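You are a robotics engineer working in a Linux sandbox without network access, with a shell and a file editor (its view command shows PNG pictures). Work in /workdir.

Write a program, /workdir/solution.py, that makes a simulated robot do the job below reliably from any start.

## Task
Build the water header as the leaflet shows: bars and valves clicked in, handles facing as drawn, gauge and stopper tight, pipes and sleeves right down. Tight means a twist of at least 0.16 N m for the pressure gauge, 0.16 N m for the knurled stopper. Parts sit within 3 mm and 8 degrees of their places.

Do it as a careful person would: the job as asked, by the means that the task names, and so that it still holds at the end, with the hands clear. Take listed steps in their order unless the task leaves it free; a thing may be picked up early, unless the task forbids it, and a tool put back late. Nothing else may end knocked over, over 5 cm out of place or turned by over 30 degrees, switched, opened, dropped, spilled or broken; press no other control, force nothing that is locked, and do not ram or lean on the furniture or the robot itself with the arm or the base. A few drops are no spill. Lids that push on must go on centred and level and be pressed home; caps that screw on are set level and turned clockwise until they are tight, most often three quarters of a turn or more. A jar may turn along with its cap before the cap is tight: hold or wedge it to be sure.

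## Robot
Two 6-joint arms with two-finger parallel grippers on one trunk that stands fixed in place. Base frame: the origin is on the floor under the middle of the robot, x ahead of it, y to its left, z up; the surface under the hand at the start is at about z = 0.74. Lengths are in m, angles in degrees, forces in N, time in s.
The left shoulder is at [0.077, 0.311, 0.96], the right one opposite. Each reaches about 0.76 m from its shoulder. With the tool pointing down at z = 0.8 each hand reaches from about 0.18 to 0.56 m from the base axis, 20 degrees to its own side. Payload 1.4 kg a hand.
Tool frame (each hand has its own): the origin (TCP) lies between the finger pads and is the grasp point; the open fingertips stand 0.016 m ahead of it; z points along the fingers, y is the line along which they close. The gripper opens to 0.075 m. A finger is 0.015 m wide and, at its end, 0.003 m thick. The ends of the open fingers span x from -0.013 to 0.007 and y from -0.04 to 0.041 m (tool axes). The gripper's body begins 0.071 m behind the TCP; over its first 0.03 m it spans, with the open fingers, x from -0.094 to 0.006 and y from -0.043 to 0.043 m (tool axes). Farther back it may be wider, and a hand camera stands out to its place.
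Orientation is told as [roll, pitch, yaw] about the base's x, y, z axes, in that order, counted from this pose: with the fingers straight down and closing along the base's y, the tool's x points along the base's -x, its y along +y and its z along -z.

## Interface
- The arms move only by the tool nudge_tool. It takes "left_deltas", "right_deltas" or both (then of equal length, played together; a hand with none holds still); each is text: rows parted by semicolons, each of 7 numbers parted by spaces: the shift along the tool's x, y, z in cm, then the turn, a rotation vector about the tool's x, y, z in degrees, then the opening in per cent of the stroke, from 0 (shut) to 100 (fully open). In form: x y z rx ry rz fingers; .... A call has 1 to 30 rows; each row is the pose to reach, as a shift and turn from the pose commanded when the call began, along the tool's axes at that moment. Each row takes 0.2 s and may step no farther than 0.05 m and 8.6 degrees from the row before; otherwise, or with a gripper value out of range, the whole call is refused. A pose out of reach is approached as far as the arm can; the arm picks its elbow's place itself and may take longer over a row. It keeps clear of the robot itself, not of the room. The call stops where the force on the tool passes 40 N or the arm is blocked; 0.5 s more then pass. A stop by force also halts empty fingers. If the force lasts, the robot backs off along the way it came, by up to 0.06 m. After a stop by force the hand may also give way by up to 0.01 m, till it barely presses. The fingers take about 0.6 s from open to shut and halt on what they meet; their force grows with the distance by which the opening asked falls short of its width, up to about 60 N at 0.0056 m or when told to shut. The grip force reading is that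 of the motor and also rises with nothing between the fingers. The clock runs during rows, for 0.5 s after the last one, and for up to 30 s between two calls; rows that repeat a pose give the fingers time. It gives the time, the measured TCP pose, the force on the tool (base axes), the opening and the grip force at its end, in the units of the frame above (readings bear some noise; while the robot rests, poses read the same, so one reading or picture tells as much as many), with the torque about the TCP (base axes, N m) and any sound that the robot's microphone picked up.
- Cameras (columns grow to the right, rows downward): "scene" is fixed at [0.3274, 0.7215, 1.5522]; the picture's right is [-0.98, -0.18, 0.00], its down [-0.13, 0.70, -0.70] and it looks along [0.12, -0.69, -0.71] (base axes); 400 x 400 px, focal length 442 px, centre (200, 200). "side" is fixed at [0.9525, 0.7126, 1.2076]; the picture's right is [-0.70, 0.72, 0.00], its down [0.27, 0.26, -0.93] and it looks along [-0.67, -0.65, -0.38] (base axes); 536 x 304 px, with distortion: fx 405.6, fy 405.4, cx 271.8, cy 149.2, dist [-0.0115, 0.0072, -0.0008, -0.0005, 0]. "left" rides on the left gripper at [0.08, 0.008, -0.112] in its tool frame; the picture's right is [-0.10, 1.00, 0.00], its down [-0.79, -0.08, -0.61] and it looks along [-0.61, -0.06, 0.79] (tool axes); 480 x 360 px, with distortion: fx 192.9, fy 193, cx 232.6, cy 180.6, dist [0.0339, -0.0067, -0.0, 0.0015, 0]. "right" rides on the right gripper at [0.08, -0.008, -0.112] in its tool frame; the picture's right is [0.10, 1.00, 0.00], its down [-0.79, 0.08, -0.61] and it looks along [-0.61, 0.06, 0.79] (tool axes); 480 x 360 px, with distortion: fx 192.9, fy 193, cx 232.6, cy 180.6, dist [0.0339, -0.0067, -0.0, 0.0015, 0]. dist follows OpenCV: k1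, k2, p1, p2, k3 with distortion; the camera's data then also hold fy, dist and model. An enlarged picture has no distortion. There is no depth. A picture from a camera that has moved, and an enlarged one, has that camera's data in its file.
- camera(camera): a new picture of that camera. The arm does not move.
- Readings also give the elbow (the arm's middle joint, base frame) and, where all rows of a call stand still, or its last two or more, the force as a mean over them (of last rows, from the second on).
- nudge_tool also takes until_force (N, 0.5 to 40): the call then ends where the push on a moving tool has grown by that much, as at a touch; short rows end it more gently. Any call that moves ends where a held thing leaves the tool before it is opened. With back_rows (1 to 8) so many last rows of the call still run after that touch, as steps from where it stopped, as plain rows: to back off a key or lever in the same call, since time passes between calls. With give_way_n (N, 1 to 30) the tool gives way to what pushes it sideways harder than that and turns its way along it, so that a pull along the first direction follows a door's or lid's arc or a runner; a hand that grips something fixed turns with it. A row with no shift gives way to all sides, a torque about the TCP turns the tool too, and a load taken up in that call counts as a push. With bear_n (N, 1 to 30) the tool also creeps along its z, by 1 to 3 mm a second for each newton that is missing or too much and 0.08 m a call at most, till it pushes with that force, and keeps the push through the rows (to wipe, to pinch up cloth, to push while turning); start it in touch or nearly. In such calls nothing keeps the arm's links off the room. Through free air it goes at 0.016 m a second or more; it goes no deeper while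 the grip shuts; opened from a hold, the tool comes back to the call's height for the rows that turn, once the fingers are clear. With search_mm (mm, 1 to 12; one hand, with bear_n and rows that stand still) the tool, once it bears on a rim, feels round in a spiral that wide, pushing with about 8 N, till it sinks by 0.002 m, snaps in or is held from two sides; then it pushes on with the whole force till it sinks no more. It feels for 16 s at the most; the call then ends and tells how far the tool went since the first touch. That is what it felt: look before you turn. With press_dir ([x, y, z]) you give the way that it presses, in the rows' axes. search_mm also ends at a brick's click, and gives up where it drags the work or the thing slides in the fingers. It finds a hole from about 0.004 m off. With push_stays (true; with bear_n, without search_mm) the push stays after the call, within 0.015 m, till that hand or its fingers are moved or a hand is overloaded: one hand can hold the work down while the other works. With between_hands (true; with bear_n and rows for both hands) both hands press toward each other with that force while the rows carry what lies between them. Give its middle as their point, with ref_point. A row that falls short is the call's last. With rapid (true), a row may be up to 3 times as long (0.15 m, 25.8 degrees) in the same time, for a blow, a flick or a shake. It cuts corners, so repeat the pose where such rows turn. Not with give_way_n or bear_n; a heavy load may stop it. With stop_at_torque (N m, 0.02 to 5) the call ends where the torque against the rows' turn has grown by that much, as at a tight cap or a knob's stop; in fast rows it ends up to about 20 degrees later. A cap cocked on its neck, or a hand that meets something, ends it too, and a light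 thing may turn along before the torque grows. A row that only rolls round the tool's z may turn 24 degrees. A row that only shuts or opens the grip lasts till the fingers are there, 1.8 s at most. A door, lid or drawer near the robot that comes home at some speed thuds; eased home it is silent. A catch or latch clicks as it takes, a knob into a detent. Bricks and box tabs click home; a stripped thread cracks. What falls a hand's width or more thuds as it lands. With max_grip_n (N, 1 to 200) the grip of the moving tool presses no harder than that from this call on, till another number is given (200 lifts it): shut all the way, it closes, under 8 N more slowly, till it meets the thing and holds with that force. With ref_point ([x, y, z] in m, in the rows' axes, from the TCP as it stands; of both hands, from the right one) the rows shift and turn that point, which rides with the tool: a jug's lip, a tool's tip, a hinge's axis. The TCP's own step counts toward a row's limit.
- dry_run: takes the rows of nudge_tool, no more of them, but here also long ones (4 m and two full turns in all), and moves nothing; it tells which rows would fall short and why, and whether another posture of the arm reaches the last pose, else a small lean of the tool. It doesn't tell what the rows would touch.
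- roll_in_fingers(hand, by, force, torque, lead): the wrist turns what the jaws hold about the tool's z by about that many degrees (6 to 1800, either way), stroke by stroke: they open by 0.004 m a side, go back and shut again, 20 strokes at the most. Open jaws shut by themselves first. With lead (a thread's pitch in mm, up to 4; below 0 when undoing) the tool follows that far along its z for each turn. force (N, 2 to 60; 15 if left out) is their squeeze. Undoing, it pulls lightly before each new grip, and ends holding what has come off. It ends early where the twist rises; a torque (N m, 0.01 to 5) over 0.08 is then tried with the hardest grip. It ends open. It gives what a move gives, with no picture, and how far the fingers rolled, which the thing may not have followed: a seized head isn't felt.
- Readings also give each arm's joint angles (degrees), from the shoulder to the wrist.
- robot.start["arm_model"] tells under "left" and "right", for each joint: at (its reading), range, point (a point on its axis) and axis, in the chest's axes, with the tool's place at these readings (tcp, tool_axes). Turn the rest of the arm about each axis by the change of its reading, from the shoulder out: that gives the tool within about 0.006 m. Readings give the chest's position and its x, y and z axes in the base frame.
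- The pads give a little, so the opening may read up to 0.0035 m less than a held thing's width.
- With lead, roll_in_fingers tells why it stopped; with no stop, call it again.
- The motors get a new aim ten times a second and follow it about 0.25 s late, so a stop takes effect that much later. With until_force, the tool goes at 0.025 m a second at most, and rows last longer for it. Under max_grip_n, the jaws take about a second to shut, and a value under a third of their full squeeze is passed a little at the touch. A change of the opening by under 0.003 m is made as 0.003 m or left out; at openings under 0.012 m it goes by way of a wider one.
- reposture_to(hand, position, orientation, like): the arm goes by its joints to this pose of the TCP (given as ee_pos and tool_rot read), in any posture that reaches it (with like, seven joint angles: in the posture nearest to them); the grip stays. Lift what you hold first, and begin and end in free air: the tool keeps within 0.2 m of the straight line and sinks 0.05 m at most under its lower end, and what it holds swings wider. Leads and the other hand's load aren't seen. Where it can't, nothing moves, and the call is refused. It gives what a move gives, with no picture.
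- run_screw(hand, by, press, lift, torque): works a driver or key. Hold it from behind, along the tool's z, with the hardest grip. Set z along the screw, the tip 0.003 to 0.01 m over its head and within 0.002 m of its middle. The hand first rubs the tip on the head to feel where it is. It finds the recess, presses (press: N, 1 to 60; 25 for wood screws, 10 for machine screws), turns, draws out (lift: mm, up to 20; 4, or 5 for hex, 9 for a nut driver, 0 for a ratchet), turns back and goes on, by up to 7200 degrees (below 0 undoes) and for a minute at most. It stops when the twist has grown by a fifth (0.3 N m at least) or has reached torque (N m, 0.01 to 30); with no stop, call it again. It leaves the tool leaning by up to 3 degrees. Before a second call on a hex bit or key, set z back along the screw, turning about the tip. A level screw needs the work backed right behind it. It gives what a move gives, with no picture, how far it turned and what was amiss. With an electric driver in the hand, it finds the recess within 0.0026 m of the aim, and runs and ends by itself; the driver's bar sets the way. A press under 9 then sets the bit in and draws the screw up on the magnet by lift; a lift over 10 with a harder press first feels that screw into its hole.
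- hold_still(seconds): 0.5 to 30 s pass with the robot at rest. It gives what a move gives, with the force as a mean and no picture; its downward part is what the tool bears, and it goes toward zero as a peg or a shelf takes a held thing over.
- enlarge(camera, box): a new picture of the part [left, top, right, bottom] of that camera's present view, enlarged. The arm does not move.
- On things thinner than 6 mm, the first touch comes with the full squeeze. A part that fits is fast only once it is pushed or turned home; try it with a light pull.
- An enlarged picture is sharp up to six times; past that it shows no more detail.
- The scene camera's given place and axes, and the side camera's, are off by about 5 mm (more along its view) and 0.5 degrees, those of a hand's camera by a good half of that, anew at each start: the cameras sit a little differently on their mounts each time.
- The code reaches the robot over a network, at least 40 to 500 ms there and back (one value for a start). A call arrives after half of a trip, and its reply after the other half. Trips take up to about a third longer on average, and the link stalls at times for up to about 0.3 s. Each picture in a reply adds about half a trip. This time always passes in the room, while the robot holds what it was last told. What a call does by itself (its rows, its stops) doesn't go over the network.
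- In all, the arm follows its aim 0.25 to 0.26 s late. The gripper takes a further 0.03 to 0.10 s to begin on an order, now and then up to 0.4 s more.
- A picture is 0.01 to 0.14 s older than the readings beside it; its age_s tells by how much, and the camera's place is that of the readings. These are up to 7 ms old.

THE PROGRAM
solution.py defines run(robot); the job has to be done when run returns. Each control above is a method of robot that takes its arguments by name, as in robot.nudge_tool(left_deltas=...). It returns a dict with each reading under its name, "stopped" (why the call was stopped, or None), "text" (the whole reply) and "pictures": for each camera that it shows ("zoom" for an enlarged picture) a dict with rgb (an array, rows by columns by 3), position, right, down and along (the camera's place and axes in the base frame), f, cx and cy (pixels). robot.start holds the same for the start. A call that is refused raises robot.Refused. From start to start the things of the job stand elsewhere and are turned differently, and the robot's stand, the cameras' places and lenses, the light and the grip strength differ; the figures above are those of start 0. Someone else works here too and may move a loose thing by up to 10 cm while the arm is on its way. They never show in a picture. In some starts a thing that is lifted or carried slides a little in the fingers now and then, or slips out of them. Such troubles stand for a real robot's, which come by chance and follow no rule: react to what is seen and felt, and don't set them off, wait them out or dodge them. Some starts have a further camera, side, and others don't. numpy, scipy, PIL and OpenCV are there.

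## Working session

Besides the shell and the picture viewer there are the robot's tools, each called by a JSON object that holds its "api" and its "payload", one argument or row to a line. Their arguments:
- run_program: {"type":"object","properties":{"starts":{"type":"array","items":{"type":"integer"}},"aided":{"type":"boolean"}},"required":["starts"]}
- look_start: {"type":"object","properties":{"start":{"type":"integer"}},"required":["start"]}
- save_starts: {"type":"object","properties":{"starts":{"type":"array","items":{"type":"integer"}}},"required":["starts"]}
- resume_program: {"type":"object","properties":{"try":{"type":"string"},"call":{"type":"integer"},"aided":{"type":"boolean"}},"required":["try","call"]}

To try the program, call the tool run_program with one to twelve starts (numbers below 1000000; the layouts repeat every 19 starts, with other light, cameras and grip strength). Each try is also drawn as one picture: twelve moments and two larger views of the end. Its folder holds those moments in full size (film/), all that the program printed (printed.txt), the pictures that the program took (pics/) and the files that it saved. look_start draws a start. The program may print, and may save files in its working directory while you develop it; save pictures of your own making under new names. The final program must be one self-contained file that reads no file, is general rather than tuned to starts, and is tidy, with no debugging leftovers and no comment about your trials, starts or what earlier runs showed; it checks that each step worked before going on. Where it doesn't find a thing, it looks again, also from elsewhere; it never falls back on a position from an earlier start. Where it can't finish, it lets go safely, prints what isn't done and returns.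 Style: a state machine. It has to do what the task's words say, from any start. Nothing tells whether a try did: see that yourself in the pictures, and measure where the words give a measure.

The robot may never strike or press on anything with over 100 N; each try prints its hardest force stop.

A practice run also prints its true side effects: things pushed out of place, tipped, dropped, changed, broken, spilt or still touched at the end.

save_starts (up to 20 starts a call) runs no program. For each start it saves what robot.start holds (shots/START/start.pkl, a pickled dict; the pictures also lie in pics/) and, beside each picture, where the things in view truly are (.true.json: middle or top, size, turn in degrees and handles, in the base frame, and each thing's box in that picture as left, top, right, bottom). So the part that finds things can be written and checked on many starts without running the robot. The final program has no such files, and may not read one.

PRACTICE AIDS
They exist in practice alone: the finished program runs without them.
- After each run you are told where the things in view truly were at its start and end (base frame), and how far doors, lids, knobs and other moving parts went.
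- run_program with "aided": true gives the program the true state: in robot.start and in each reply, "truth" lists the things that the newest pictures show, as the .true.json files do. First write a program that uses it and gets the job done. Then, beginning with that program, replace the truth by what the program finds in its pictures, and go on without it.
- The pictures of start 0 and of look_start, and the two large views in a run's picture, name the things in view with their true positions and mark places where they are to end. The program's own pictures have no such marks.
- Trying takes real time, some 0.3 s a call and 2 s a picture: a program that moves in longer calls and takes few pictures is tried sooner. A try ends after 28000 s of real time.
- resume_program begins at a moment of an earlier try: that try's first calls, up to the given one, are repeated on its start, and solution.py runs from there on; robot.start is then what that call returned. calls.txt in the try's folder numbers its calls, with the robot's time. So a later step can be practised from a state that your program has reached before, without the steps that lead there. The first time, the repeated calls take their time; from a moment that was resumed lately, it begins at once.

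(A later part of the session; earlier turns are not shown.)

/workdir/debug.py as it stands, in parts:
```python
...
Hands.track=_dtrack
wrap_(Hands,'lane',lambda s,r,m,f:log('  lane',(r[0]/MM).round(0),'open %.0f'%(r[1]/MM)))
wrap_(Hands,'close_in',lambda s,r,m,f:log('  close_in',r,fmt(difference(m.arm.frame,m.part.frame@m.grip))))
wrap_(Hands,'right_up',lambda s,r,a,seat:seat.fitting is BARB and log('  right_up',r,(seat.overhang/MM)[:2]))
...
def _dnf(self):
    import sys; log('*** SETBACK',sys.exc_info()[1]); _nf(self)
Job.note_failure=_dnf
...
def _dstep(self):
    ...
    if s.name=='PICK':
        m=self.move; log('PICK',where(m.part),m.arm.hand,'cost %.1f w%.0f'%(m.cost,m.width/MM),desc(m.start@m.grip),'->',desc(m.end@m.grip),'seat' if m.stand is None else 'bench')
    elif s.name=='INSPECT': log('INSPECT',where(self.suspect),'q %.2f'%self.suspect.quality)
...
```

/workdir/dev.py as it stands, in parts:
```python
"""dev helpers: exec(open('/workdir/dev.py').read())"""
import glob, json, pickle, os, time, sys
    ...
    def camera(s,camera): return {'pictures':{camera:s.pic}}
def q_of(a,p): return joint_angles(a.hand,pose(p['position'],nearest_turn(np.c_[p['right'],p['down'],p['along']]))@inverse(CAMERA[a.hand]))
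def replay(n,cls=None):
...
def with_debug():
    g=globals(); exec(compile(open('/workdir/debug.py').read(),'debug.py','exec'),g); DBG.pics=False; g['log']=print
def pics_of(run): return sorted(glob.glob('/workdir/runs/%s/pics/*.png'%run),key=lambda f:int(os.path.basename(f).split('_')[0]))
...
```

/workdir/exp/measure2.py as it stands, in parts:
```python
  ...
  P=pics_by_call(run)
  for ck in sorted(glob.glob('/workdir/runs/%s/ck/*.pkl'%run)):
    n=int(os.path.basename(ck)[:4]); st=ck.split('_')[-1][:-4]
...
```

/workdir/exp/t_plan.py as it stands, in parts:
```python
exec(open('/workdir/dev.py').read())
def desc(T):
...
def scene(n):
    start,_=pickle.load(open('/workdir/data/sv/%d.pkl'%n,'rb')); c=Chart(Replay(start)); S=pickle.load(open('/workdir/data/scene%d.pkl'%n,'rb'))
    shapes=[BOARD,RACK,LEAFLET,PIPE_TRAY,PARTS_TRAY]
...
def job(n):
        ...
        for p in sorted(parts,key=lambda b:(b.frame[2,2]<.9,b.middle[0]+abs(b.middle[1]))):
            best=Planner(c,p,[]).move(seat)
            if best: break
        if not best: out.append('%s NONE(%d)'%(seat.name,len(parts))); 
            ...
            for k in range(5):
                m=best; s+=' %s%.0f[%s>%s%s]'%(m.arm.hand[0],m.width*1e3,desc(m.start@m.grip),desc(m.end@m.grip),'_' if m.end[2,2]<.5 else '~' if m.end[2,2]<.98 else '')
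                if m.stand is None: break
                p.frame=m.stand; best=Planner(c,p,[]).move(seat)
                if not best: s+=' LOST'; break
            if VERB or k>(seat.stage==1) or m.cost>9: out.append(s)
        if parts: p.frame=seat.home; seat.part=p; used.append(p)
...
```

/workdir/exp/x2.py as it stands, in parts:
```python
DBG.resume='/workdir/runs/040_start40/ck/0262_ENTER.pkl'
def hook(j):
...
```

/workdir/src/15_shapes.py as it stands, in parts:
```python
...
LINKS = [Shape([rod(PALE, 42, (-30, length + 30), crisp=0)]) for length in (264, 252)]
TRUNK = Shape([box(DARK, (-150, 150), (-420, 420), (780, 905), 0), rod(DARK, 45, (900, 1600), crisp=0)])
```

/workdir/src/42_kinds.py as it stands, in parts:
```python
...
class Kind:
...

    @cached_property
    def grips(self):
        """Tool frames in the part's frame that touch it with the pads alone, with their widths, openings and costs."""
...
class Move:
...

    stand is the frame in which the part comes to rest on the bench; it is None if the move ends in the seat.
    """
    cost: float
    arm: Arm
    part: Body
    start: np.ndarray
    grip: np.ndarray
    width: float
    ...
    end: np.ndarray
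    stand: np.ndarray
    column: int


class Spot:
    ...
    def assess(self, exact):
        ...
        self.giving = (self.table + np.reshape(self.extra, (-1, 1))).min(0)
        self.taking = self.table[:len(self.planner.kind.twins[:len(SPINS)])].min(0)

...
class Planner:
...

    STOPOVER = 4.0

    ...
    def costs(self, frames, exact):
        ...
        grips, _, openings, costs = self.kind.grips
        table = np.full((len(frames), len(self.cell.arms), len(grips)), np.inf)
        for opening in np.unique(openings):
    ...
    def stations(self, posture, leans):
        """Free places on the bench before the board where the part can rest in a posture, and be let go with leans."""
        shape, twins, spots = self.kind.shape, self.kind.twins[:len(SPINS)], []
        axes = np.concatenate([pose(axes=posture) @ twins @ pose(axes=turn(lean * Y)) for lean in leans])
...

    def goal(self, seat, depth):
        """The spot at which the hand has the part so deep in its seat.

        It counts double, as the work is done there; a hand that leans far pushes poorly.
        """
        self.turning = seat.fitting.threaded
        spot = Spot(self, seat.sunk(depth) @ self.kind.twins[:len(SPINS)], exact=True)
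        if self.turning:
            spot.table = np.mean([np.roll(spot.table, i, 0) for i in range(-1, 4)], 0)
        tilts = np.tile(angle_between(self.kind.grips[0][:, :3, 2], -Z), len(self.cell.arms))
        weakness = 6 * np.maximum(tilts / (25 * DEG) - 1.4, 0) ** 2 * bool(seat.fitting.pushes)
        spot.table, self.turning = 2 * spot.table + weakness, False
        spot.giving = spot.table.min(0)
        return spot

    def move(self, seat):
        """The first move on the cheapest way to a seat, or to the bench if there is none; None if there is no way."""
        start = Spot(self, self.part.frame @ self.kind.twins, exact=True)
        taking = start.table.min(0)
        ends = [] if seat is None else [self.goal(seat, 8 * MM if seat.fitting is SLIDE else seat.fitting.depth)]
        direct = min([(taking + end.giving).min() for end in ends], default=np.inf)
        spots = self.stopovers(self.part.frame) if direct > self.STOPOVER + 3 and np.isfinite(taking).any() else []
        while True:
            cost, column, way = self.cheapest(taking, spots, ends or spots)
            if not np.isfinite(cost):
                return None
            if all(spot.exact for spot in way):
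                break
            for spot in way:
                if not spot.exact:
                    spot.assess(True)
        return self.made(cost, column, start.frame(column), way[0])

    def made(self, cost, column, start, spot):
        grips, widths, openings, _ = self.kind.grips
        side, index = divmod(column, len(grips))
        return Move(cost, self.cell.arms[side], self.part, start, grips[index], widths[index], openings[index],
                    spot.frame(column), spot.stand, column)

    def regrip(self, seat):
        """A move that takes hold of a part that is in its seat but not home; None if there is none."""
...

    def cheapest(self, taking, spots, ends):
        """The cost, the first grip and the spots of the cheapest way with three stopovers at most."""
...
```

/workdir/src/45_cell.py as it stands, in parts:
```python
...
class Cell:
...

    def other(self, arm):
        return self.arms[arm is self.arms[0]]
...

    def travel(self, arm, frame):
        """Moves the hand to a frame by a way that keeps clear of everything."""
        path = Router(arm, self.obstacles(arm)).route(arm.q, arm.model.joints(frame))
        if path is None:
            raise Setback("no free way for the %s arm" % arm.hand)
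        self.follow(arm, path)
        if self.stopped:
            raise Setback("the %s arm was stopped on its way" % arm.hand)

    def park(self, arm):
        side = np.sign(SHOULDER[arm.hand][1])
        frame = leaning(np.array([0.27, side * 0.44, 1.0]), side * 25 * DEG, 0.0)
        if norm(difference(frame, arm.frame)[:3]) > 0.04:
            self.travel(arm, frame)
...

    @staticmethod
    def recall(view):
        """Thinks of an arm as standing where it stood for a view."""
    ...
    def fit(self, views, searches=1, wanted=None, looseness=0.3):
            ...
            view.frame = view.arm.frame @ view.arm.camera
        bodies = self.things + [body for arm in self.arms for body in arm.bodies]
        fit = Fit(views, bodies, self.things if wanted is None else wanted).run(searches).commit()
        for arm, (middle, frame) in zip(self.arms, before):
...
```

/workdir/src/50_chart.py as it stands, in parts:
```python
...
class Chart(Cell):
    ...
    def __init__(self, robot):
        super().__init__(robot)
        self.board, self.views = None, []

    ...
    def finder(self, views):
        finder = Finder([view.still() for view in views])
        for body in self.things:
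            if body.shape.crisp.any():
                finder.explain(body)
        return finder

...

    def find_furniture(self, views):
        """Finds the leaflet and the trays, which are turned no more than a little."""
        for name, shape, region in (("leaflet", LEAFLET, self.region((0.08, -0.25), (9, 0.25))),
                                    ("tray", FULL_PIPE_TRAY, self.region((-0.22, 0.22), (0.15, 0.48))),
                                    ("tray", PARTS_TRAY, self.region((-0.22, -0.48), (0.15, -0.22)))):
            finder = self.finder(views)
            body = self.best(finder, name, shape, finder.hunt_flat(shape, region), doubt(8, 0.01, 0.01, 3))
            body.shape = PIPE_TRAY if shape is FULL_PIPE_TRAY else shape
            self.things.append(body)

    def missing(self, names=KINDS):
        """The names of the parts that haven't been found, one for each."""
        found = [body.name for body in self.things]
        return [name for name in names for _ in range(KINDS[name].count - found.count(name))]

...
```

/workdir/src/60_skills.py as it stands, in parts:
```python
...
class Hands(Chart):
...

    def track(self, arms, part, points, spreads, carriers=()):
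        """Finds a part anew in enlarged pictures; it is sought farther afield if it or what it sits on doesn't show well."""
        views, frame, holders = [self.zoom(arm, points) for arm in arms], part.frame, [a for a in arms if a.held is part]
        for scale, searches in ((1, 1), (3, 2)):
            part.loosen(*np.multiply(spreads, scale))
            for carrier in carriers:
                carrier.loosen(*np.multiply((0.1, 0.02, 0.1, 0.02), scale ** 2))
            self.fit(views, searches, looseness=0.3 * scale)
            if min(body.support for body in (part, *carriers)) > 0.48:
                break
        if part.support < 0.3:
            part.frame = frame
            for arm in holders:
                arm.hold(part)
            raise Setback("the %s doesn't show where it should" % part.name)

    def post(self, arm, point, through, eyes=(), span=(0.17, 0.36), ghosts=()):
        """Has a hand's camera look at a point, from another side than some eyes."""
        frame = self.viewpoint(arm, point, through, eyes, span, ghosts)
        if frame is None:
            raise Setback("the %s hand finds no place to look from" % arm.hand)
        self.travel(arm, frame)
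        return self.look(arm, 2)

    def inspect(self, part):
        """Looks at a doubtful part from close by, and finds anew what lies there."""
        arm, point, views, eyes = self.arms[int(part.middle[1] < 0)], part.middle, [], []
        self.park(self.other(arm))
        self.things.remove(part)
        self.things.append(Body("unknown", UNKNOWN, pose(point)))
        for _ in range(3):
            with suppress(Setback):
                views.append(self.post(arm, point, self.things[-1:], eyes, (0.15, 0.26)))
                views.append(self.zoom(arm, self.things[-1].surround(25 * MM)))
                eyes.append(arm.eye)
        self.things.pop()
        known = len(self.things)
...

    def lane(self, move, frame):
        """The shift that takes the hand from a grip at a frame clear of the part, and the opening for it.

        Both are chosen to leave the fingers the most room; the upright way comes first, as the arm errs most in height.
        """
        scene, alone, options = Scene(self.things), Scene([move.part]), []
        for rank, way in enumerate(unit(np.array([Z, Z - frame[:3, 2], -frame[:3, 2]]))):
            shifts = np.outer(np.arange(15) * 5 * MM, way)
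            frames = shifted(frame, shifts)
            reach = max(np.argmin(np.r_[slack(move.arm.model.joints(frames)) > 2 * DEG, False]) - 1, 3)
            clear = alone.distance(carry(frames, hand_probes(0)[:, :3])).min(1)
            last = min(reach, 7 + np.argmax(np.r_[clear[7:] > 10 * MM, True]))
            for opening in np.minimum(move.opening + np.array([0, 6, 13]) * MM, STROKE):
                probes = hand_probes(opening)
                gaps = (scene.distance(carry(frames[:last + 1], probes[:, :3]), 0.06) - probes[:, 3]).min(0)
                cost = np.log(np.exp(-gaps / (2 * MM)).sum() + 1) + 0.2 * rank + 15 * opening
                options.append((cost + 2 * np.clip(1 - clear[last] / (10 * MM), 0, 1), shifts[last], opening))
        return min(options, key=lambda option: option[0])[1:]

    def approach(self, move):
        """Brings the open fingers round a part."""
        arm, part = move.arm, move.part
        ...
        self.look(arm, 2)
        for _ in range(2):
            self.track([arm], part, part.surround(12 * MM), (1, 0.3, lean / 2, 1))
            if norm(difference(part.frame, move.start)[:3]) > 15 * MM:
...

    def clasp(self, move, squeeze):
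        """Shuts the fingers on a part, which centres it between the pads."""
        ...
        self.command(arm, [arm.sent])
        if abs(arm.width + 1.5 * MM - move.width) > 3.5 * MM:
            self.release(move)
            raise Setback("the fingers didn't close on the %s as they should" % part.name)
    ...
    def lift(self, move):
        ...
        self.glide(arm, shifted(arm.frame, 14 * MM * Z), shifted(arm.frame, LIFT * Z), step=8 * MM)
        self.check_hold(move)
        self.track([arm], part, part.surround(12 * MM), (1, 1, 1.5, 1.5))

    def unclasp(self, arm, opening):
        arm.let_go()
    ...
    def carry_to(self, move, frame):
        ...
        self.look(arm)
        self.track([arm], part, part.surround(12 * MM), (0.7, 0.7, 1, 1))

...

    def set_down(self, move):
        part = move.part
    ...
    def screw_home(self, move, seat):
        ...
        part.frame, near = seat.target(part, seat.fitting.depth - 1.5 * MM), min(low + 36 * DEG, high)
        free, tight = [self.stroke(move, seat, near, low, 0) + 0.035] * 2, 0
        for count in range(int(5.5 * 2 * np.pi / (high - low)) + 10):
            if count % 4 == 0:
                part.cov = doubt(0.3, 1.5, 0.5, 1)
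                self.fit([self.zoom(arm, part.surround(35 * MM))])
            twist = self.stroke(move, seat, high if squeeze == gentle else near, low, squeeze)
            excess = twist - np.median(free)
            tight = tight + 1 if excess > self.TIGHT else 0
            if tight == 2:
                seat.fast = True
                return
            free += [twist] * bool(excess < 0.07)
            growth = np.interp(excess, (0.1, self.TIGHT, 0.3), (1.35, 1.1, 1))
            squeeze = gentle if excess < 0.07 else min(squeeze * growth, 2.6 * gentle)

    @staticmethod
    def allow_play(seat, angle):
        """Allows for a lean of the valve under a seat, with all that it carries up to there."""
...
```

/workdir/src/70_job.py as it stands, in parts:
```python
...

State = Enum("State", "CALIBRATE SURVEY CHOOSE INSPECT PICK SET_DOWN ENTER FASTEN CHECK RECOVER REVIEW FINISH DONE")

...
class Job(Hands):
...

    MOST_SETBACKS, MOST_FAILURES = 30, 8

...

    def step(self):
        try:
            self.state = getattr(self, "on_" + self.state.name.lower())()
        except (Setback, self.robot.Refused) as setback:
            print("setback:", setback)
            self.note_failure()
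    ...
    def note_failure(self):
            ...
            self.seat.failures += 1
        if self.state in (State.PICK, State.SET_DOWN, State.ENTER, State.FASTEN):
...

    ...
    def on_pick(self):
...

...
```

```bash
cd /workdir; cat > tmp/e.py <<'E'
exec(open('/workdir/ed.py').read())
# trunk
sub('src/15_shapes.py','box(DARK, (-150, 150), (-420, 420), (780, 905), 0), rod(DARK, 45, (900, 1600), crisp=0)','box(DARK, (-165, 165), (-420, 420), (775, 912), 0), rod(DARK, 55, (900, 1600), crisp=0)')
# furniture
between('src/50_chart.py','    def find_furniture','    def missing','''    def find_furniture(self, views):
        """Finds the leaflet and the trays, which are turned no more than a little; the pipes help to tell theirs."""
        for name, shape, region in (("leaflet", LEAFLET, self.region((0.08, -0.25), (9, 0.25))),
                                    ("pipe tray", PIPE_TRAY, self.region((-0.22, 0.22), (0.15, 0.48))),
                                    ("parts tray", PARTS_TRAY, self.region((-0.22, -0.48), (0.15, -0.22)))):
            finder, before = self.finder(views), [self.furniture[name].frame] if name in self.furniture else []
            sought = FULL_PIPE_TRAY if shape is PIPE_TRAY and not before else shape
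            body = self.best(finder, name, sought, before + list(finder.hunt_flat(sought, region)), doubt(8, 0.01, 0.01, 3))
            if body is None:
                raise Setback("the %s isn't in sight" % name)
            body.shape, self.furniture[name] = shape, body
            self.things.append(body)

''')
sub('src/50_chart.py','self.board, self.views = None, []','self.board, self.furniture, self.views = None, {}, []')
sub('src/70_job.py','body.name not in ("tray", "leaflet")','body.name not in self.furniture')
sub('src/60_skills.py','''        for body in self.things:
            if body.name == "tray":
                body.loosen(2, 0.01, 0.01, 0.7)
''','''        for body in self.furniture.values():
            body.loosen(2, 0.01, 0.01, 0.7)
''')
# travel
between('src/45_cell.py','    def travel','    def park(','''    def travel(self, arm, frame):
        """Moves the hand to a frame by a way that keeps clear of everything; the hold on a load is checked later."""
        for _ in range(2):
            path = Router(arm, self.obstacles(arm)).route(arm.q, arm.model.joints(frame))
            if path is None:
                raise Setback("no free way for the %s arm" % arm.hand)
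            self.follow(arm, path)
            if "left the tool" not in self.text:
                break
        if self.stopped:
            raise Setback("the %s arm was stopped on its way" % arm.hand)

''')
# planner with its own grips
f='src/42_kinds.py'
sub(f,'''    @cached_property
    def twins(self):''','''    def rough_grips(self, frame):
        """The same for a part that lies at a frame, with level jaws from any side; it may shift in them as they shut."""
        tools, found = leaning(0 * Z, *np.mgrid[0:360:15, 0:51:10].reshape(2, -1) * DEG), []
        for twin, hold, depth, aside in product(self.twins[::len(SPINS)], self.holds, (9, 12.5), (-2, 1, 4)):
            y, z, width = np.array(hold[:3]) * MM
            grips = pose(carry(twin, [0, y, z]), frame[:3, :3].T) @ tools @ pose(np.array([aside, 0, -depth]) * MM)
            ahead, across, along = np.moveaxis(carry(inverse(grips), self.shape.skin(2.5 * MM)), -1, 0)
            between = (along < 17 * MM) & (ahead < 8 * MM) & (ahead > 0.8 * along - 21 * MM)
            spans = 2 * (abs(across) * between).max(1)
            costs = 1 + 0.2 * abs(spans - width) / MM + 0.3 * abs(aside - 1) + 0.2 * (depth - 9)
            rows = grips, np.minimum(spans, width), np.ceil(spans / (3 * MM) + 2.3) * 3 * MM, costs
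            found.append([column[abs(spans - width) < 11 * MM] for column in rows])
        return tuple(map(np.concatenate, zip(*found)))

    @cached_property
    def twins(self):''')
sub(f,'''    stand is the frame in which the part comes to rest on the bench; it is None if the move ends in the seat.
    """
    cost: float
''','''    stand is the frame in which the part comes to rest on the bench; it is None if the move ends in the seat.
    cost is that of the part's whole way; risk is that of taking it.
    """
    cost: float
    risk: float
    rough: bool
''')
sub(f,'''    stand: np.ndarray
    column: int
''','''    stand: np.ndarray
''')
sub(f,'self.table[:len(self.planner.kind.twins[:len(SPINS)])].min(0)','self.table[:len(self.planner.spins)].min(0)')
between(f,'''    STOPOVER = 4.0''','''        table = np.full(''','''    STOPOVER, ROUGH = 4.0, False

    def __init__(self, cell, part, shunned):
        self.cell, self.part, self.kind, self.shunned = cell, part, KINDS[part.name], shunned
        self.scene, self.turning = Scene([body for body in cell.things if body is not part]), False
        self.grips, self.twins = self.kind.grips, self.kind.twins

    @property
    def spins(self):
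        return self.twins[:len(SPINS)]

    def costs(self, frames, exact):
        """For each frame of the part, the cost of each arm's grips; unless exact, only the bench is in the way."""
        grips, _, openings, costs = self.grips
''')
sub(f,'shape, twins, spots = self.kind.shape, self.kind.twins[:len(SPINS)], []','shape, twins, spots = self.kind.shape, self.spins, []')
between(f,'    def goal(self','    def cheapest','''    def goal(self, seat, depth):
        """The spot at which the hand has the part so deep in its seat.

        It counts double, as the work is done there; a hand that leans far pushes poorly, and its camera is dazzled.
        """
        self.turning = seat.fitting.threaded
        spot = Spot(self, seat.sunk(depth) @ self.spins, exact=True)
        if self.turning:
            spot.table = np.mean([np.roll(spot.table, i, 0) for i in range(-1, 4)], 0)
        tilts = np.tile(angle_between(self.grips[0][:, :3, 2], -Z), len(self.cell.arms))
        weakness = 6 * np.maximum(tilts / (25 * DEG) - (1.4 if seat.fitting.pushes else 1.9), 0) ** 2
        spot.table, self.turning = 2 * spot.table + weakness, False
        spot.giving = spot.table.min(0)
        return spot

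    def move(self, seat):
        """The first move on the cheapest way to a seat, or to the bench if there is none; None if there is no way."""
        start = Spot(self, self.part.frame @ self.twins, exact=True)
        taking = start.giving
        ends = [] if seat is None else [self.goal(seat, 8 * MM if seat.fitting is SLIDE else seat.fitting.depth)]
        direct = min([(taking + end.giving).min() for end in ends], default=np.inf)
        spots = self.stopovers(self.part.frame) if direct > self.STOPOVER + 3 and np.isfinite(taking).any() else []
        while True:
            cost, column, way = self.cheapest(taking, spots, ends or spots)
            if not np.isfinite(cost):
                return None
            if all(spot.exact for spot in way):
                break
            for spot in way:
                if not spot.exact:
                    spot.assess(True)
        return self.made(cost, taking[column], column, start.frame(column), way[0])

    def made(self, cost, risk, column, start, spot):
        side, index = divmod(column, len(self.grips[0]))
        grip, width, opening, _ = (values[index] for values in self.grips)
        return Move(cost, risk, self.ROUGH, self.cell.arms[side], self.part, start, grip, width, opening,
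                    spot.frame(column), spot.stand)

    def regrip(self, seat):
        """A move that takes hold of a part that is in its seat but not home; None if there is none."""
        goal = self.goal(seat, seat.depth(self.part))
        column, twins, cost = goal.giving.argmin(), self.part.frame @ self.spins, goal.giving.min()
        start = twins[norm(difference(twins, goal.frame(column))[:, 3:]).argmin()]
        return self.made(cost, 0, column, start, goal) if np.isfinite(cost) else None

    def retreat(self, move):
        """A move that is under way, changed to end at a free place on the bench, or else where it began."""
        self.grips = tuple(np.array([value]) for value in (move.grip, move.width, move.opening, 0))
        column = self.cell.arms.index(move.arm)
        spots = sorted(self.stopovers(move.start), key=lambda spot: spot.giving[column])[:8]
        for spot in spots:
            spot.assess(True)
        spot = min(spots, key=lambda spot: spot.giving[column], default=None)
        if spot is None or not np.isfinite(spot.giving[column]):
            return replace(move, end=move.start, stand=move.start)
        return replace(move, end=spot.frame(column), stand=spot.stand)

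''')
s=open('/workdir/'+f).read().rstrip('\n')+'''


class Fetcher(Planner):
    """Plans to take a part that is hemmed in by a rough grip, and to lay it down in the open."""

    ROUGH = True

    def __init__(self, cell, part, shunned):
        super().__init__(cell, part, shunned)
        self.grips, self.twins = self.kind.rough_grips(part.frame), SPINS[:1]
        costs = self.costs(part.frame[None], True).reshape(len(cell.arms), -1).min(0)
        self.grips = tuple(values[np.argsort(costs)[:40]] for values in self.grips)

    def stopovers(self, frame):
        return self.stations(frame[:3, :3], (0,))
'''
open('/workdir/'+f,'w').write(s)
# job
f='src/70_job.py'
sub(f,'INSPECT PICK SET_DOWN','INSPECT PICK FETCH SET_DOWN')
sub(f,'''        except (Setback, self.robot.Refused) as setback:
            print''','''        except Exception as setback:
            print''')
sub(f,'''    def step(self):
''','''    def step(self):
        """Goes through one state; whatever goes wrong in it leads to a recovery."""
''')
sub(f,'(State.PICK, State.SET_DOWN, State.ENTER, State.FASTEN)','(State.PICK, State.FETCH, State.SET_DOWN, State.ENTER, State.FASTEN)')
sub(f,'''                moves += filter(None, [Planner(self, part, self.shunned).move(seat)])
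        return min(moves, key=lambda move: move.cost, default=None)
''','''                moves += filter(None, [self.first_move(part, seat)])
        return min(moves, key=lambda move: move.cost + 20 * move.rough, default=None)

    def first_move(self, part, seat):
        """The first move of a part toward a seat, or to a free place; if it is hard to take, it is fetched out first."""
        move = Planner(self, part, self.shunned).move(seat)
        if move and move.risk < self.HEMMED_IN:
            return move
        rough = Fetcher(self, part, self.shunned).move(None)
        return rough if rough and (not move or rough.risk < move.risk - 1.5) else move
''')
sub(f,'MOST_SETBACKS, MOST_FAILURES = 30, 8','MOST_SETBACKS, MOST_FAILURES, HEMMED_IN = 30, 10, 6.0')
sub(f,'((None, Planner(self, part, self.shunned).move(None)) for part in strays)','((None, self.first_move(part, None)) for part in strays)')
sub(f,'''        self.lift(move)
        return State.ENTER if move.stand is None else State.SET_DOWN

''','''        self.lift(move)
        return State.FETCH if move.rough else State.ENTER if move.stand is None else State.SET_DOWN

    def on_fetch(self):
        if self.seat:
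            self.seat.failures += 1
        self.lay_down(self.move)
        self.suspect, self.move = self.move.part, None
        return State.INSPECT

''')
sub(f,'''            move = Planner(self, move.part, []).retreat(move)
            self.travel(move.arm, shifted(move.end, LIFT * Z) @ move.arm.grasp)
            self.lower(move, move.end)
''','''            self.lay_down(Planner(self, move.part, []).retreat(move))
''')
f='src/60_skills.py'
sub(f,'''        if abs(arm.width + 1.5 * MM - move.width) > 3.5 * MM:
''','''        if not -5 * MM < arm.width - move.width < (11 if move.rough else 2) * MM:
''')
sub(f,'''        self.check_hold(move)
        self.track([arm], part, part.surround(12 * MM), (1, 1, 1.5, 1.5))
''','''        self.check_hold(move)
        if not move.rough:
            self.track([arm], part, part.surround(12 * MM), (1, 1, 1.5, 1.5))
''')
sub(f,'''    def set_down(self, move):''','''    def lay_down(self, move):
        """Puts a part on the bench without a look at how it lies in the fingers."""
        self.travel(move.arm, shifted(move.end, LIFT * Z) @ move.arm.grasp)
        self.lower(move, move.end)

    def set_down(self, move):''')
# lanes
between(f,'    def lane(self','    def approach','''    def lane(self, move, frame):
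        """The shift that takes the hand from a grip at a frame clear of the part, and the opening for it.

        Both are chosen to leave the fingers the most room; the upright way comes first, as the arm errs most in height.
        """
        scene, alone, options = Scene(self.things), Scene([move.part]), []
        ahead = unit(np.cross(frame[:3, 1], Z))
        for way in unit(np.array([Z, Z + 0.3 * ahead, Z - 0.3 * ahead, Z - frame[:3, 2], -frame[:3, 2]])):
            shifts = np.outer(np.arange(15) * 5 * MM, way)
            frames = shifted(frame, shifts)
            reach = max(np.argmin(np.r_[slack(move.arm.model.joints(frames)) > 2 * DEG, False]) - 1, 3)
            clear = alone.distance(carry(frames, hand_probes(0)[:, :3])).min(1)
            last = min(reach, 7 + np.argmax(np.r_[clear[7:] > 10 * MM, True]))
            for opening in np.minimum(move.opening + np.array([0, 6, 13]) * MM, STROKE):
                probes = hand_probes(opening)
                gaps = scene.distance(carry(frames[:last + 1], probes[:, :3]), 0.06) - probes[:, 3]
                cost = np.log(np.exp(-gaps[1:] / (2 * MM)).sum() + 2) + 0.6 * angle_between(way, Z) + 15 * opening
                options.append((cost + 2 * np.clip(1 - clear[last] / (10 * MM), 0, 1), shifts[last], opening))
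        return min(options, key=lambda option: option[0])[1:]

''')
between(f,'''        for _ in range(2):
            self.track([arm], part, part.surround(12 * MM), (1, 0.3''','    def clasp','''        bias = np.zeros(3)
        for _ in range(3):
            self.track([arm], part, part.surround(12 * MM), (1, 0.3, lean / 2, 1))
            if norm(difference(part.frame, move.start)[:3]) > 15 * MM:
                raise Setback("the %s has moved" % part.name)
            miss = self.close_in(move, shift, bias)
            if norm(difference(part.frame @ move.grip, arm.frame)[:3]) < 4.5 * MM:
                return
            bias = bias + 0.7 * np.clip(miss, -5 * MM, 5 * MM) * [1, 1, 0]
            self.glide(arm, shifted(arm.frame, shift))
        raise Setback("the fingers don't get round the %s" % part.name)

    def close_in(self, move, shift, bias):
        """Takes the open hand down its lane, with a bias, and steers it to the grip; gives by how much it missed the lane."""
        arm, part = move.arm, move.part
        goal = shifted(part.frame @ move.grip, bias)
        if norm(np.cross(difference(goal, arm.frame)[:3], unit(shift))) > 5 * MM:
            self.glide(arm, shifted(goal, shift), step=5 * MM)
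        self.glide(arm, shifted(goal, 0.8 * shift), goal, step=7 * MM, free=False)
        self.track([arm], part, part.surround(12 * MM), (0.5, 0.2, 0.3, 0.5))
        miss = difference(part.frame @ move.grip, arm.frame)[:3]
        if miss[2] > -16 * MM:
            self.steer(arm, pose(), part.frame @ move.grip, np.array([0.7, 0.7, 1, 0.01, 0.01, 0.01]), 1.2 * MM)
        return miss - shift * miss[2] / shift[2]

''')
# screwing
between(f,'''        free, tight = [self.stroke''','    @staticmethod\n    def allow_play','''        free, tight = [self.stroke(move, seat, near, low, 0) + 0.035] * 2, 0
        for count in range(int(5.5 * 2 * np.pi / (high - low)) + 12):
            if count % 4 == 0:
                part.cov = doubt(0.3, 1.5, 0.5, 1)
                self.fit([self.zoom(arm, part.surround(35 * MM))])
            twist = self.stroke(move, seat, high if squeeze == gentle else near, low, squeeze)
            excess = twist - np.median(free)
            tight = (tight + (excess > self.TIGHT)) * (excess > 0.07)
            if tight == 2:
                seat.fast = True
                return
            free += [twist] * bool(excess < 0.05 and len(free) < 8)
            growth = np.interp(excess, (0.03, 0.07, 0.12, self.TIGHT, 0.3), (0.6, 1.25, 1.35, 1.1, 1))
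            squeeze = squeeze * growth if squeeze * growth > 1.15 * gentle else gentle
            squeeze = min(squeeze, 3.3 * gentle)

''')
sub('debug.py',"wrap_(Hands,'close_in',lambda s,r,m,f:log('  close_in',r,","wrap_(Hands,'close_in',lambda s,r,m,f,b:log('  close_in',norm(difference(m.arm.frame,m.part.frame@m.grip)[:3])<.0045,")
sub('debug.py',"    import sys; log('*** SETBACK',sys.exc_info()[1]); _nf(self)","    import sys; e=sys.exc_info()[1]; log('*** SETBACK',e if isinstance(e,Setback) else traceback.format_exc()); _nf(self)")
sub('debug.py',"'seat' if m.stand is None else 'bench')","'rough' if m.rough else 'seat' if m.stand is None else 'bench','risk %.1f'%m.risk)")
sub('S',"'' if p[10]=='seat' else ' BENCH'","'' if p[10]=='seat' else ' '+p[10].upper()")
sub('exp/t_plan.py',"c=Chart(Replay(start))","c=Job(Replay(start))")
sub('exp/t_plan.py',"best=Planner(c,p,[]).move(seat)\n            if best: break","best=c.first_move(p,seat)\n            if best: break")
sub('exp/t_plan.py',"p.frame=m.stand; best=Planner(c,p,[]).move(seat)","p.frame=m.stand; best=c.first_move(p,seat)")
sub('exp/t_plan.py',"m=best; s+=' %s%.0f[","m=best; s+=' '+'ROUGH'*m.rough+('!%.0f'%m.risk)*int(m.risk>4)+'%s%.0f[")
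sub('exp/t_plan.py',"if VERB or k>(seat.stage==1) or m.cost>9:","if VERB or 'ROUGH' in s or '!' in s or 'LOST' in s or k>1+(seat.stage==1):")
E
python tmp/e.py; time ./T exp/t_plan.py | cut -c1-520
```

```text
0 43s bva 18: !4r24[a149 t-18>a180 t0_] l24[a90 t-30>a-60 t60] l24[a-60 t20>a-2 t20]
1 44s 
2 16s 
3 47s sleeve NONE(1)
4 39s rva 20: !5r24[a-63 t-24>a-90 t-20_] r24[a90 t-35>a60 t55] r24[a75 t35>a14 t35]
5 28s rva 13: !6r11[a19 t51>a-75 t-40] l24[a-150 t30>a-1 t30] | ssl 9: !5r19[a-79 t34>a-31 t-55]
6 35s sst 5: ROUGHr29[a15 t30>a45 t30_] r29[a45 t8>a60 t5_] r29[a-120 t-35>a16 t55] | rva 13: !5r11[a-28 t30>a-45 t-60] l24[a-120 t30>a1 t30]
7 52s hba 19: !5l28[a80 t30>a-30 t30_] r24[a60 t40>a150 t-30~] l24[a-60 t25>a-30 t25] | rva 22: !4r16[a-42 t31>a90 t30_] r11[a-90 t-30>a60 t60] l24[a-30 t30>a0 t30] | ssl 8: !4r19[a72 t33>a-30 t-55]
8 28s rva 22: !5r16[a-70 t-19>a120 t-20_] r11[a-60 t-30>a60 t60] l24[a-30 t35>a1 t35]
9 34s 
10 31s rva 26: !6r11[a-33 t25>a-11 t31_] r11[a-120 t-30>a60 t60] r24[a-15 t25>a13 t25]
11 31s ssl 4: ROUGHr19[a-88 t0>a65 t0_] r19[a118 t-31>a44 t55]
12 23s rva 24: !5r16[a-40 t-17>a-0 t30_] l24[a90 t-30>a-60 t60] l24[a-60 t30>a0 t30]
13 38s rva 13: !5r11[a-28 t30>a-45 t-60] l24[a-120 t30>a0 t30]
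14 23s ssl 6: !4r19[a-84 t-34>a31 t55] | sleeve NONE(0)
15 32s rva 8: ROUGH!4r16[a-60 t10>a60 t10_] l24[a-107 t-31>a-45 t60] l24[a-60 t30>a1 t30]
16 42s rva 13: !5r11[a-11 t30>a-45 t-60] l24[a-120 t25>a3 t25]
17 29s rva 7: ROUGHr24[a138 t0>a138 t0_] ROUGHr16[a138 t0>a138 t0_] l24[a48 t-29>a-45 t60] l24[a-60 t35>a-1 t35]
18 40s rva 5: ROUGHr11[a-60 t20>a60 t20_] l24[a51 t-37>a-45 t55] l24[a-60 t30>a1 t30]
real	5m36.229s
user	10m36.409s
sys	0m12.238s
```

```bash
cd /workdir; V=2 ./S 044_start46 1315 1440 | cut -c1-150 | head -60; ./TR 044_start46 1335 1385 swing,shove | cut -c1-10,40-125
```

```text
== 044_start46 EX T s.85/424 (.1 .3 d19.8 r-.1 -.5 -.0) T
1315 2331s blue pipe(493 507 795 t0) l c1.1 w16 30/30>1/29:
  1320 track blue pipe sup .87 seen 210 [-.6 -.4 .4] mm [-.1 . . ] deg
  1322 track blue pipe sup .81 seen 184 [.1 .4 .1] mm [ .2 -. . ] deg
  1323 approach off [ .3 .1 -.9] mm [ .3 -.1 .1] deg part moved [-1.8 -.7 .2] mm [-1. .9 .1] deg
  1325 clasp width 14.8 want 15.8
  1327 track blue pipe sup .55 seen 200 in hand [-.3 -.3 -.6] mm [ .3 -.5 -.2] deg E@1327
  1330 track blue pipe sup .42 seen 214 in hand [ .9 .1 -1.5] mm [-.1 1.8 .1] deg
  1335 s.68/.58 (-6.3 -6.3 d-24.3 r1.7 2.9 -.0) L-9.73 -4.30
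  1338 s.66/.56 (2.0 -4.1 d-17.2 r-1.0 -1.6 -.0) L-.43 -2.64
  1344 s.69/.57 (2.2 -2.2 d-16.9 r-1.5 -1.5 .0) L-.31 -.71
  1348 s.68/.57 (2.2 -1.8 d-16.8 r-1.2 -1.4 .0) L-.25 -.36 v v v
  1353 s.68/.58 (2.6 -2.0 d-15.8 r-1.0 -1.6 -.0) L.33 -.59
  1358 s.68/.58 (2.5 -1.3 d-15.3 r0 -1.1 .0) L.28 .08 v v v
  1363 s.67/.57 (3.1 -1.5 d-14.4 r.3 -1.2 -.0) L1.06 -.27
  1369 s.68/.56 (2.7 -1.1 d-14.2 r.6 -.7 .0) L.59 .11
  1372 s.68/.59 (2.4 -1.0 d-13.9 r1.1 -.5 -.0) L.34 .27 v v v
  1377 s.69/.58 (2.9 -1.3 d-13.1 r1.1 -.7 .0) L1.02 -.14
  1381 s.70/.68 (3.3 -1.6 d-12.4 r.6 -1.1 .0) L1.54 -.54
  1385 s.71/.63 (.4 -.3 d-9.5 r.6 -1.1 .0) L-1.03 .57
  1391 s.73/.64 (.4 -.2 d-9.0 r.4 -1.1 -.0) L-.91 .60
  1397 s.72/.64 (.5 -.1 d-8.6 r.3 -1.1 -.0) L-.80 .60
  1403 s.74/.62 (.6 -.1 d-8.4 r.2 -1.1 -.0) L-.69 .65
  1409 s.74/.65 (.7 .1 d-8.2 r-.5 -1.1 .0) L-.54 .79
  1415 s.74/.66 (.8 .5 d-8.2 r-1.5 -1.4 .0) L-.42 1.23
  1421 s.74/.65 (.8 .6 d-8.0 r-2.6 -1.7 -.0) L-.44 1.22
  1427 s.72/.65 (.7 .7 d-7.8 r-3.8 -2.0 -.0) L-.44 1.35 v
  1430 s.72/.69 (.4 .3 d6.1 r-3.4 -.9 .0) |F@1430 P8
  1433 s.75/.69 (.4 -.2 d13.4 r-.7 -.2 -.0) P14
  1436 s.76/.71 (.4 -.3 d15.5 r-.6 0 .0) P20
  1439 s.89/.79 (.4 -.3 d19.6 r-.3 .1 .0)
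1349 l swi       |mv  0.03  0.27 -0.18  0.15 -0.08 -0.02 |lag  0.1  3.9 -0.2 -0.1  0.2    . left
1350 l swi       |mv -0.05  0.27 -0.47  0.31 -0.10  0.01 |lag  0.1  3.7  0.1 -0.3  0.2 -0.1 left
1351 l swi       |mv  0.03  0.11 -0.20  0.12  0.02  0.01 |lag  0.1  3.9 -0.2 -0.1  0.1 -0.1 left
1359 l swi       |mv -0.05  0.62 -0.90  0.68 -0.11  0.02 |lag  0.1  3.5  0.5 -0.4  0.2 -0.1 left
1360 l swi       |mv -0.01  0.04 -0.07  0.03 -0.09 -0.01 |lag  0.1  4.0 -0.3  0.2  0.2    . left
1361 l swi       |mv  0.04  0.45 -0.91  0.80  0.03 -0.02 |lag  0.1  3.6  0.5 -0.5  0.1    . left
1373 l swi       |mv -0.03  0.38 -0.41  0.20 -0.11  0.01 |lag  0.1  3.6  0.1  0.1  0.2 -0.1 left
1374 l swi       |mv  0.03  0.05 -0.10  0.06     .  0.01 |lag  0.1  3.8 -0.3  0.2  0.1 -0.1 left
1375 l swi       |mv -0.01  0.06 -0.09  0.03     .     . |lag  0.1  3.8 -0.3  0.2  0.1    . left
```

```bash
cd /workdir; f=runs/044_start46/fit; ./M 3 0.9 $f/1335_0.jpg $f/1353_0.jpg $f/1397_0.jpg $f/1335_1.jpg $f/1353_1.jpg $f/1397_1.jpg
```

```text
(no output)
```

View /workdir/tmp/m.png

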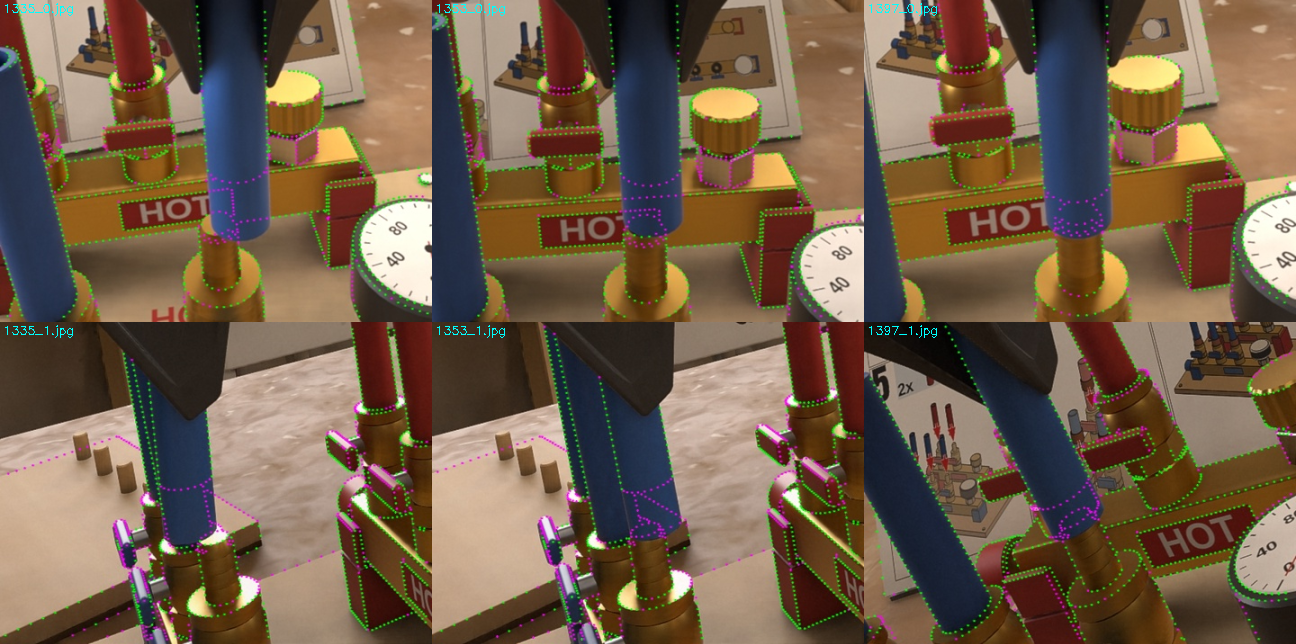

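```bash
cd /workdir; cat > tmp/e.py <<'E'
exec(open('/workdir/ed.py').read())
f='src/60_skills.py'
between(f,'    def track(self','    def post(self','''    def track(self, arms, part, points, spreads, carriers=()):
        """Finds a part anew in enlarged pictures; it is sought farther afield if it or what it sits on doesn't show well."""
        views, frame = [self.zoom(arm, points) for arm in arms], part.frame
        holder = next((arm for arm in arms if arm.held is part), None)
        for scale, searches in ((1, 1), (3, 2)):
            part.loosen(*np.multiply(spreads, scale))
            for carrier in carriers:
                carrier.loosen(*np.multiply((0.1, 0.02, 0.1, 0.02), scale ** 2))
            self.fit(views, searches, looseness=0.3 * scale)
            if holder and spreads[1] * scale > 0.5 and self.has_slid(holder, views):
                part.loosen(1, 1, 1, 1)
                self.fit(views)
            if min(body.support for body in (part, *carriers)) > 0.48:
                break
        if part.support < 0.3:
            part.frame = frame
            if holder:
                holder.hold(part)
            raise Setback("the %s doesn't show where it should" % part.name)

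    def has_slid(self, arm, views):
        """Whether views show a held part clearly better after a slide or a swing between the pads; if so, it is put there."""
        part, stills = arm.held, [view.still() for view in views]
        for still in stills:
            still.hidden = np.zeros_like(still.hidden)
        cov = turned_doubt(np.diag(np.array([4 * MM, MM, 4 * MM, DEG, 5 * DEG, DEG]) ** 2), arm.frame[:3, :3]) + doubt(0, 7, 0, 0)
        slid = Body(part.name, part.shape, part.frame, cov)
        Fit(stills, [body for body in self.bodies if body is not part] + [slid], [slid]).run(2)
        moved = norm(carry(slid.frame, part.shape.hull) - carry(part.frame, part.shape.hull)).max()
        if slid.support < part.support + 0.04 or moved < 2.5 * MM or slid.seen < 0.7 * part.seen:
            return False
        part.frame = slid.frame
        arm.hold(part)
        return True

''')
sub(f,"self.track([arm], part, part.surround(12 * MM), (1, 1, 1.5, 1.5))","self.track([arm], part, part.surround(18 * MM), (1, 1, 1.5, 1.5))")
sub(f,"self.track([arm], part, part.surround(12 * MM), (0.7, 0.7, 1, 1))","self.track([arm], part, part.surround(18 * MM), (0.7, 0.7, 1, 1))")
f='src/45_cell.py'
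sub(f,'''    def other(self, arm):''','''    @property
    def bodies(self):
        return self.things + [body for arm in self.arms for body in arm.bodies]

    def other(self, arm):''')
sub(f,'''        bodies = self.things + [body for arm in self.arms for body in arm.bodies]
        fit = Fit(views, bodies,''','''        fit = Fit(views, self.bodies,''')
sub('debug.py',"wrap_(Hands,'lane'","wrap_(Hands,'has_slid',lambda s,r,a,v:r and log('  SLID',a.held.name,fmt(difference(inverse(a.grasp),inverse(s.move.grip)))))\nwrap_(Hands,'lane'")
sub('S',"        elif k=='lane': pass","        elif k=='lane': pass\n        elif k=='SLID': add('SLID'+re.sub(r' +',' ',s[s.index('['):]))")
E
python tmp/e.py; cat > exp/t_slid.py <<'E'
"""replays ENTER/FASTEN checkpoints: false slides, and found ones after a made-up error"""
exec(open('/workdir/dev.py').read()); with_debug(); log=lambda *a:None
for run in sys.argv[1:]:
    P=pics_by_call(run); out=[]
    for ck in sorted(glob.glob('/workdir/runs/%s/ck/*.pkl'%run)):
        n=int(os.path.basename(ck)[:4])
        if not re_ok(ck) if 0 else not ck.endswith(('ENTER.pkl','FASTEN.pkl','SET_DOWN.pkl')): continue
        res=[]
        for err in (0,12):
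            job=restore(ck); arm=job.move.arm; part=arm.held; views=[]
            for f in [P[k] for k in(n-1,n) if 'zoom' in P.get(k,'')]:
                p=load_pic(f); p['rgb']=np.ascontiguousarray(p['rgb'])
                a=min(job.arms,key=lambda a:norm(a.eye-p['position'])); job.robot=Replay({}); job.robot.pic=p; views.append(job.snap(a))
            if not views: break
            F=part.frame; part.frame=shifted(F,err*MM*Z); arm.hold(part); it=iter(views); job.zoom=lambda *a:next(it); t=time.time()
            try: _track(job,[v.arm for v in views],part,None,(1,1,1.5,1.5))
            except Setback: pass
            d=norm(carry(part.frame,part.shape.hull)-carry(F,part.shape.hull)).max()/MM
            res.append('%.0f/%.2f'%(d,part.support)+'!'*int(d>3))
        if '!' in ''.join(res): out.append('%d%s %s %s'%(n,ck.split('_')[-1][0],part.name.split()[-1],' '.join(res)))
        else: out.append('.')
    print(run,' | '.join(out).replace('. | ','.'),flush=True)
E
time ./T exp/t_slid.py 044_start39 044_start46 044_start52 044_start62
```

```text
044_start39 .............................1292E pipe 0/0.68 12/0.59! | ...1384E pipe 1/0.69 12/0.67! | ...1538E sleeve 0/0.51 12/0.05! | .....
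044_start52 ............490D valve 1/0.57 5/0.54! | ..........741E pipe 5/0.75! 6/0.76! | 800F pipe 7/0.80! 7/0.80! | ....939E pipe 5/0.71! 5/0.71! | ..........
044_start46 ......213E stopper 0/0.75 3/0.74! | ....................1192E pipe 2/0.75 4/0.80! | .....1327E pipe 18/0.74! 12/0.61! | 1430F pipe 9/0.88! 9/0.88! | ...1561E sleeve 1/0.56 6/0.78! | .....1707E sleeve 0/0.54 6/0.66! | .1766F pipe 0/0.84 12/0.85!
044_start62 ......................879F pipe 0/0.80 12/0.59! | ..952E pipe 1/0.77 12/0.78! | ...............
real	0m47.331s
user	1m28.893s
sys	0m1.035s
```

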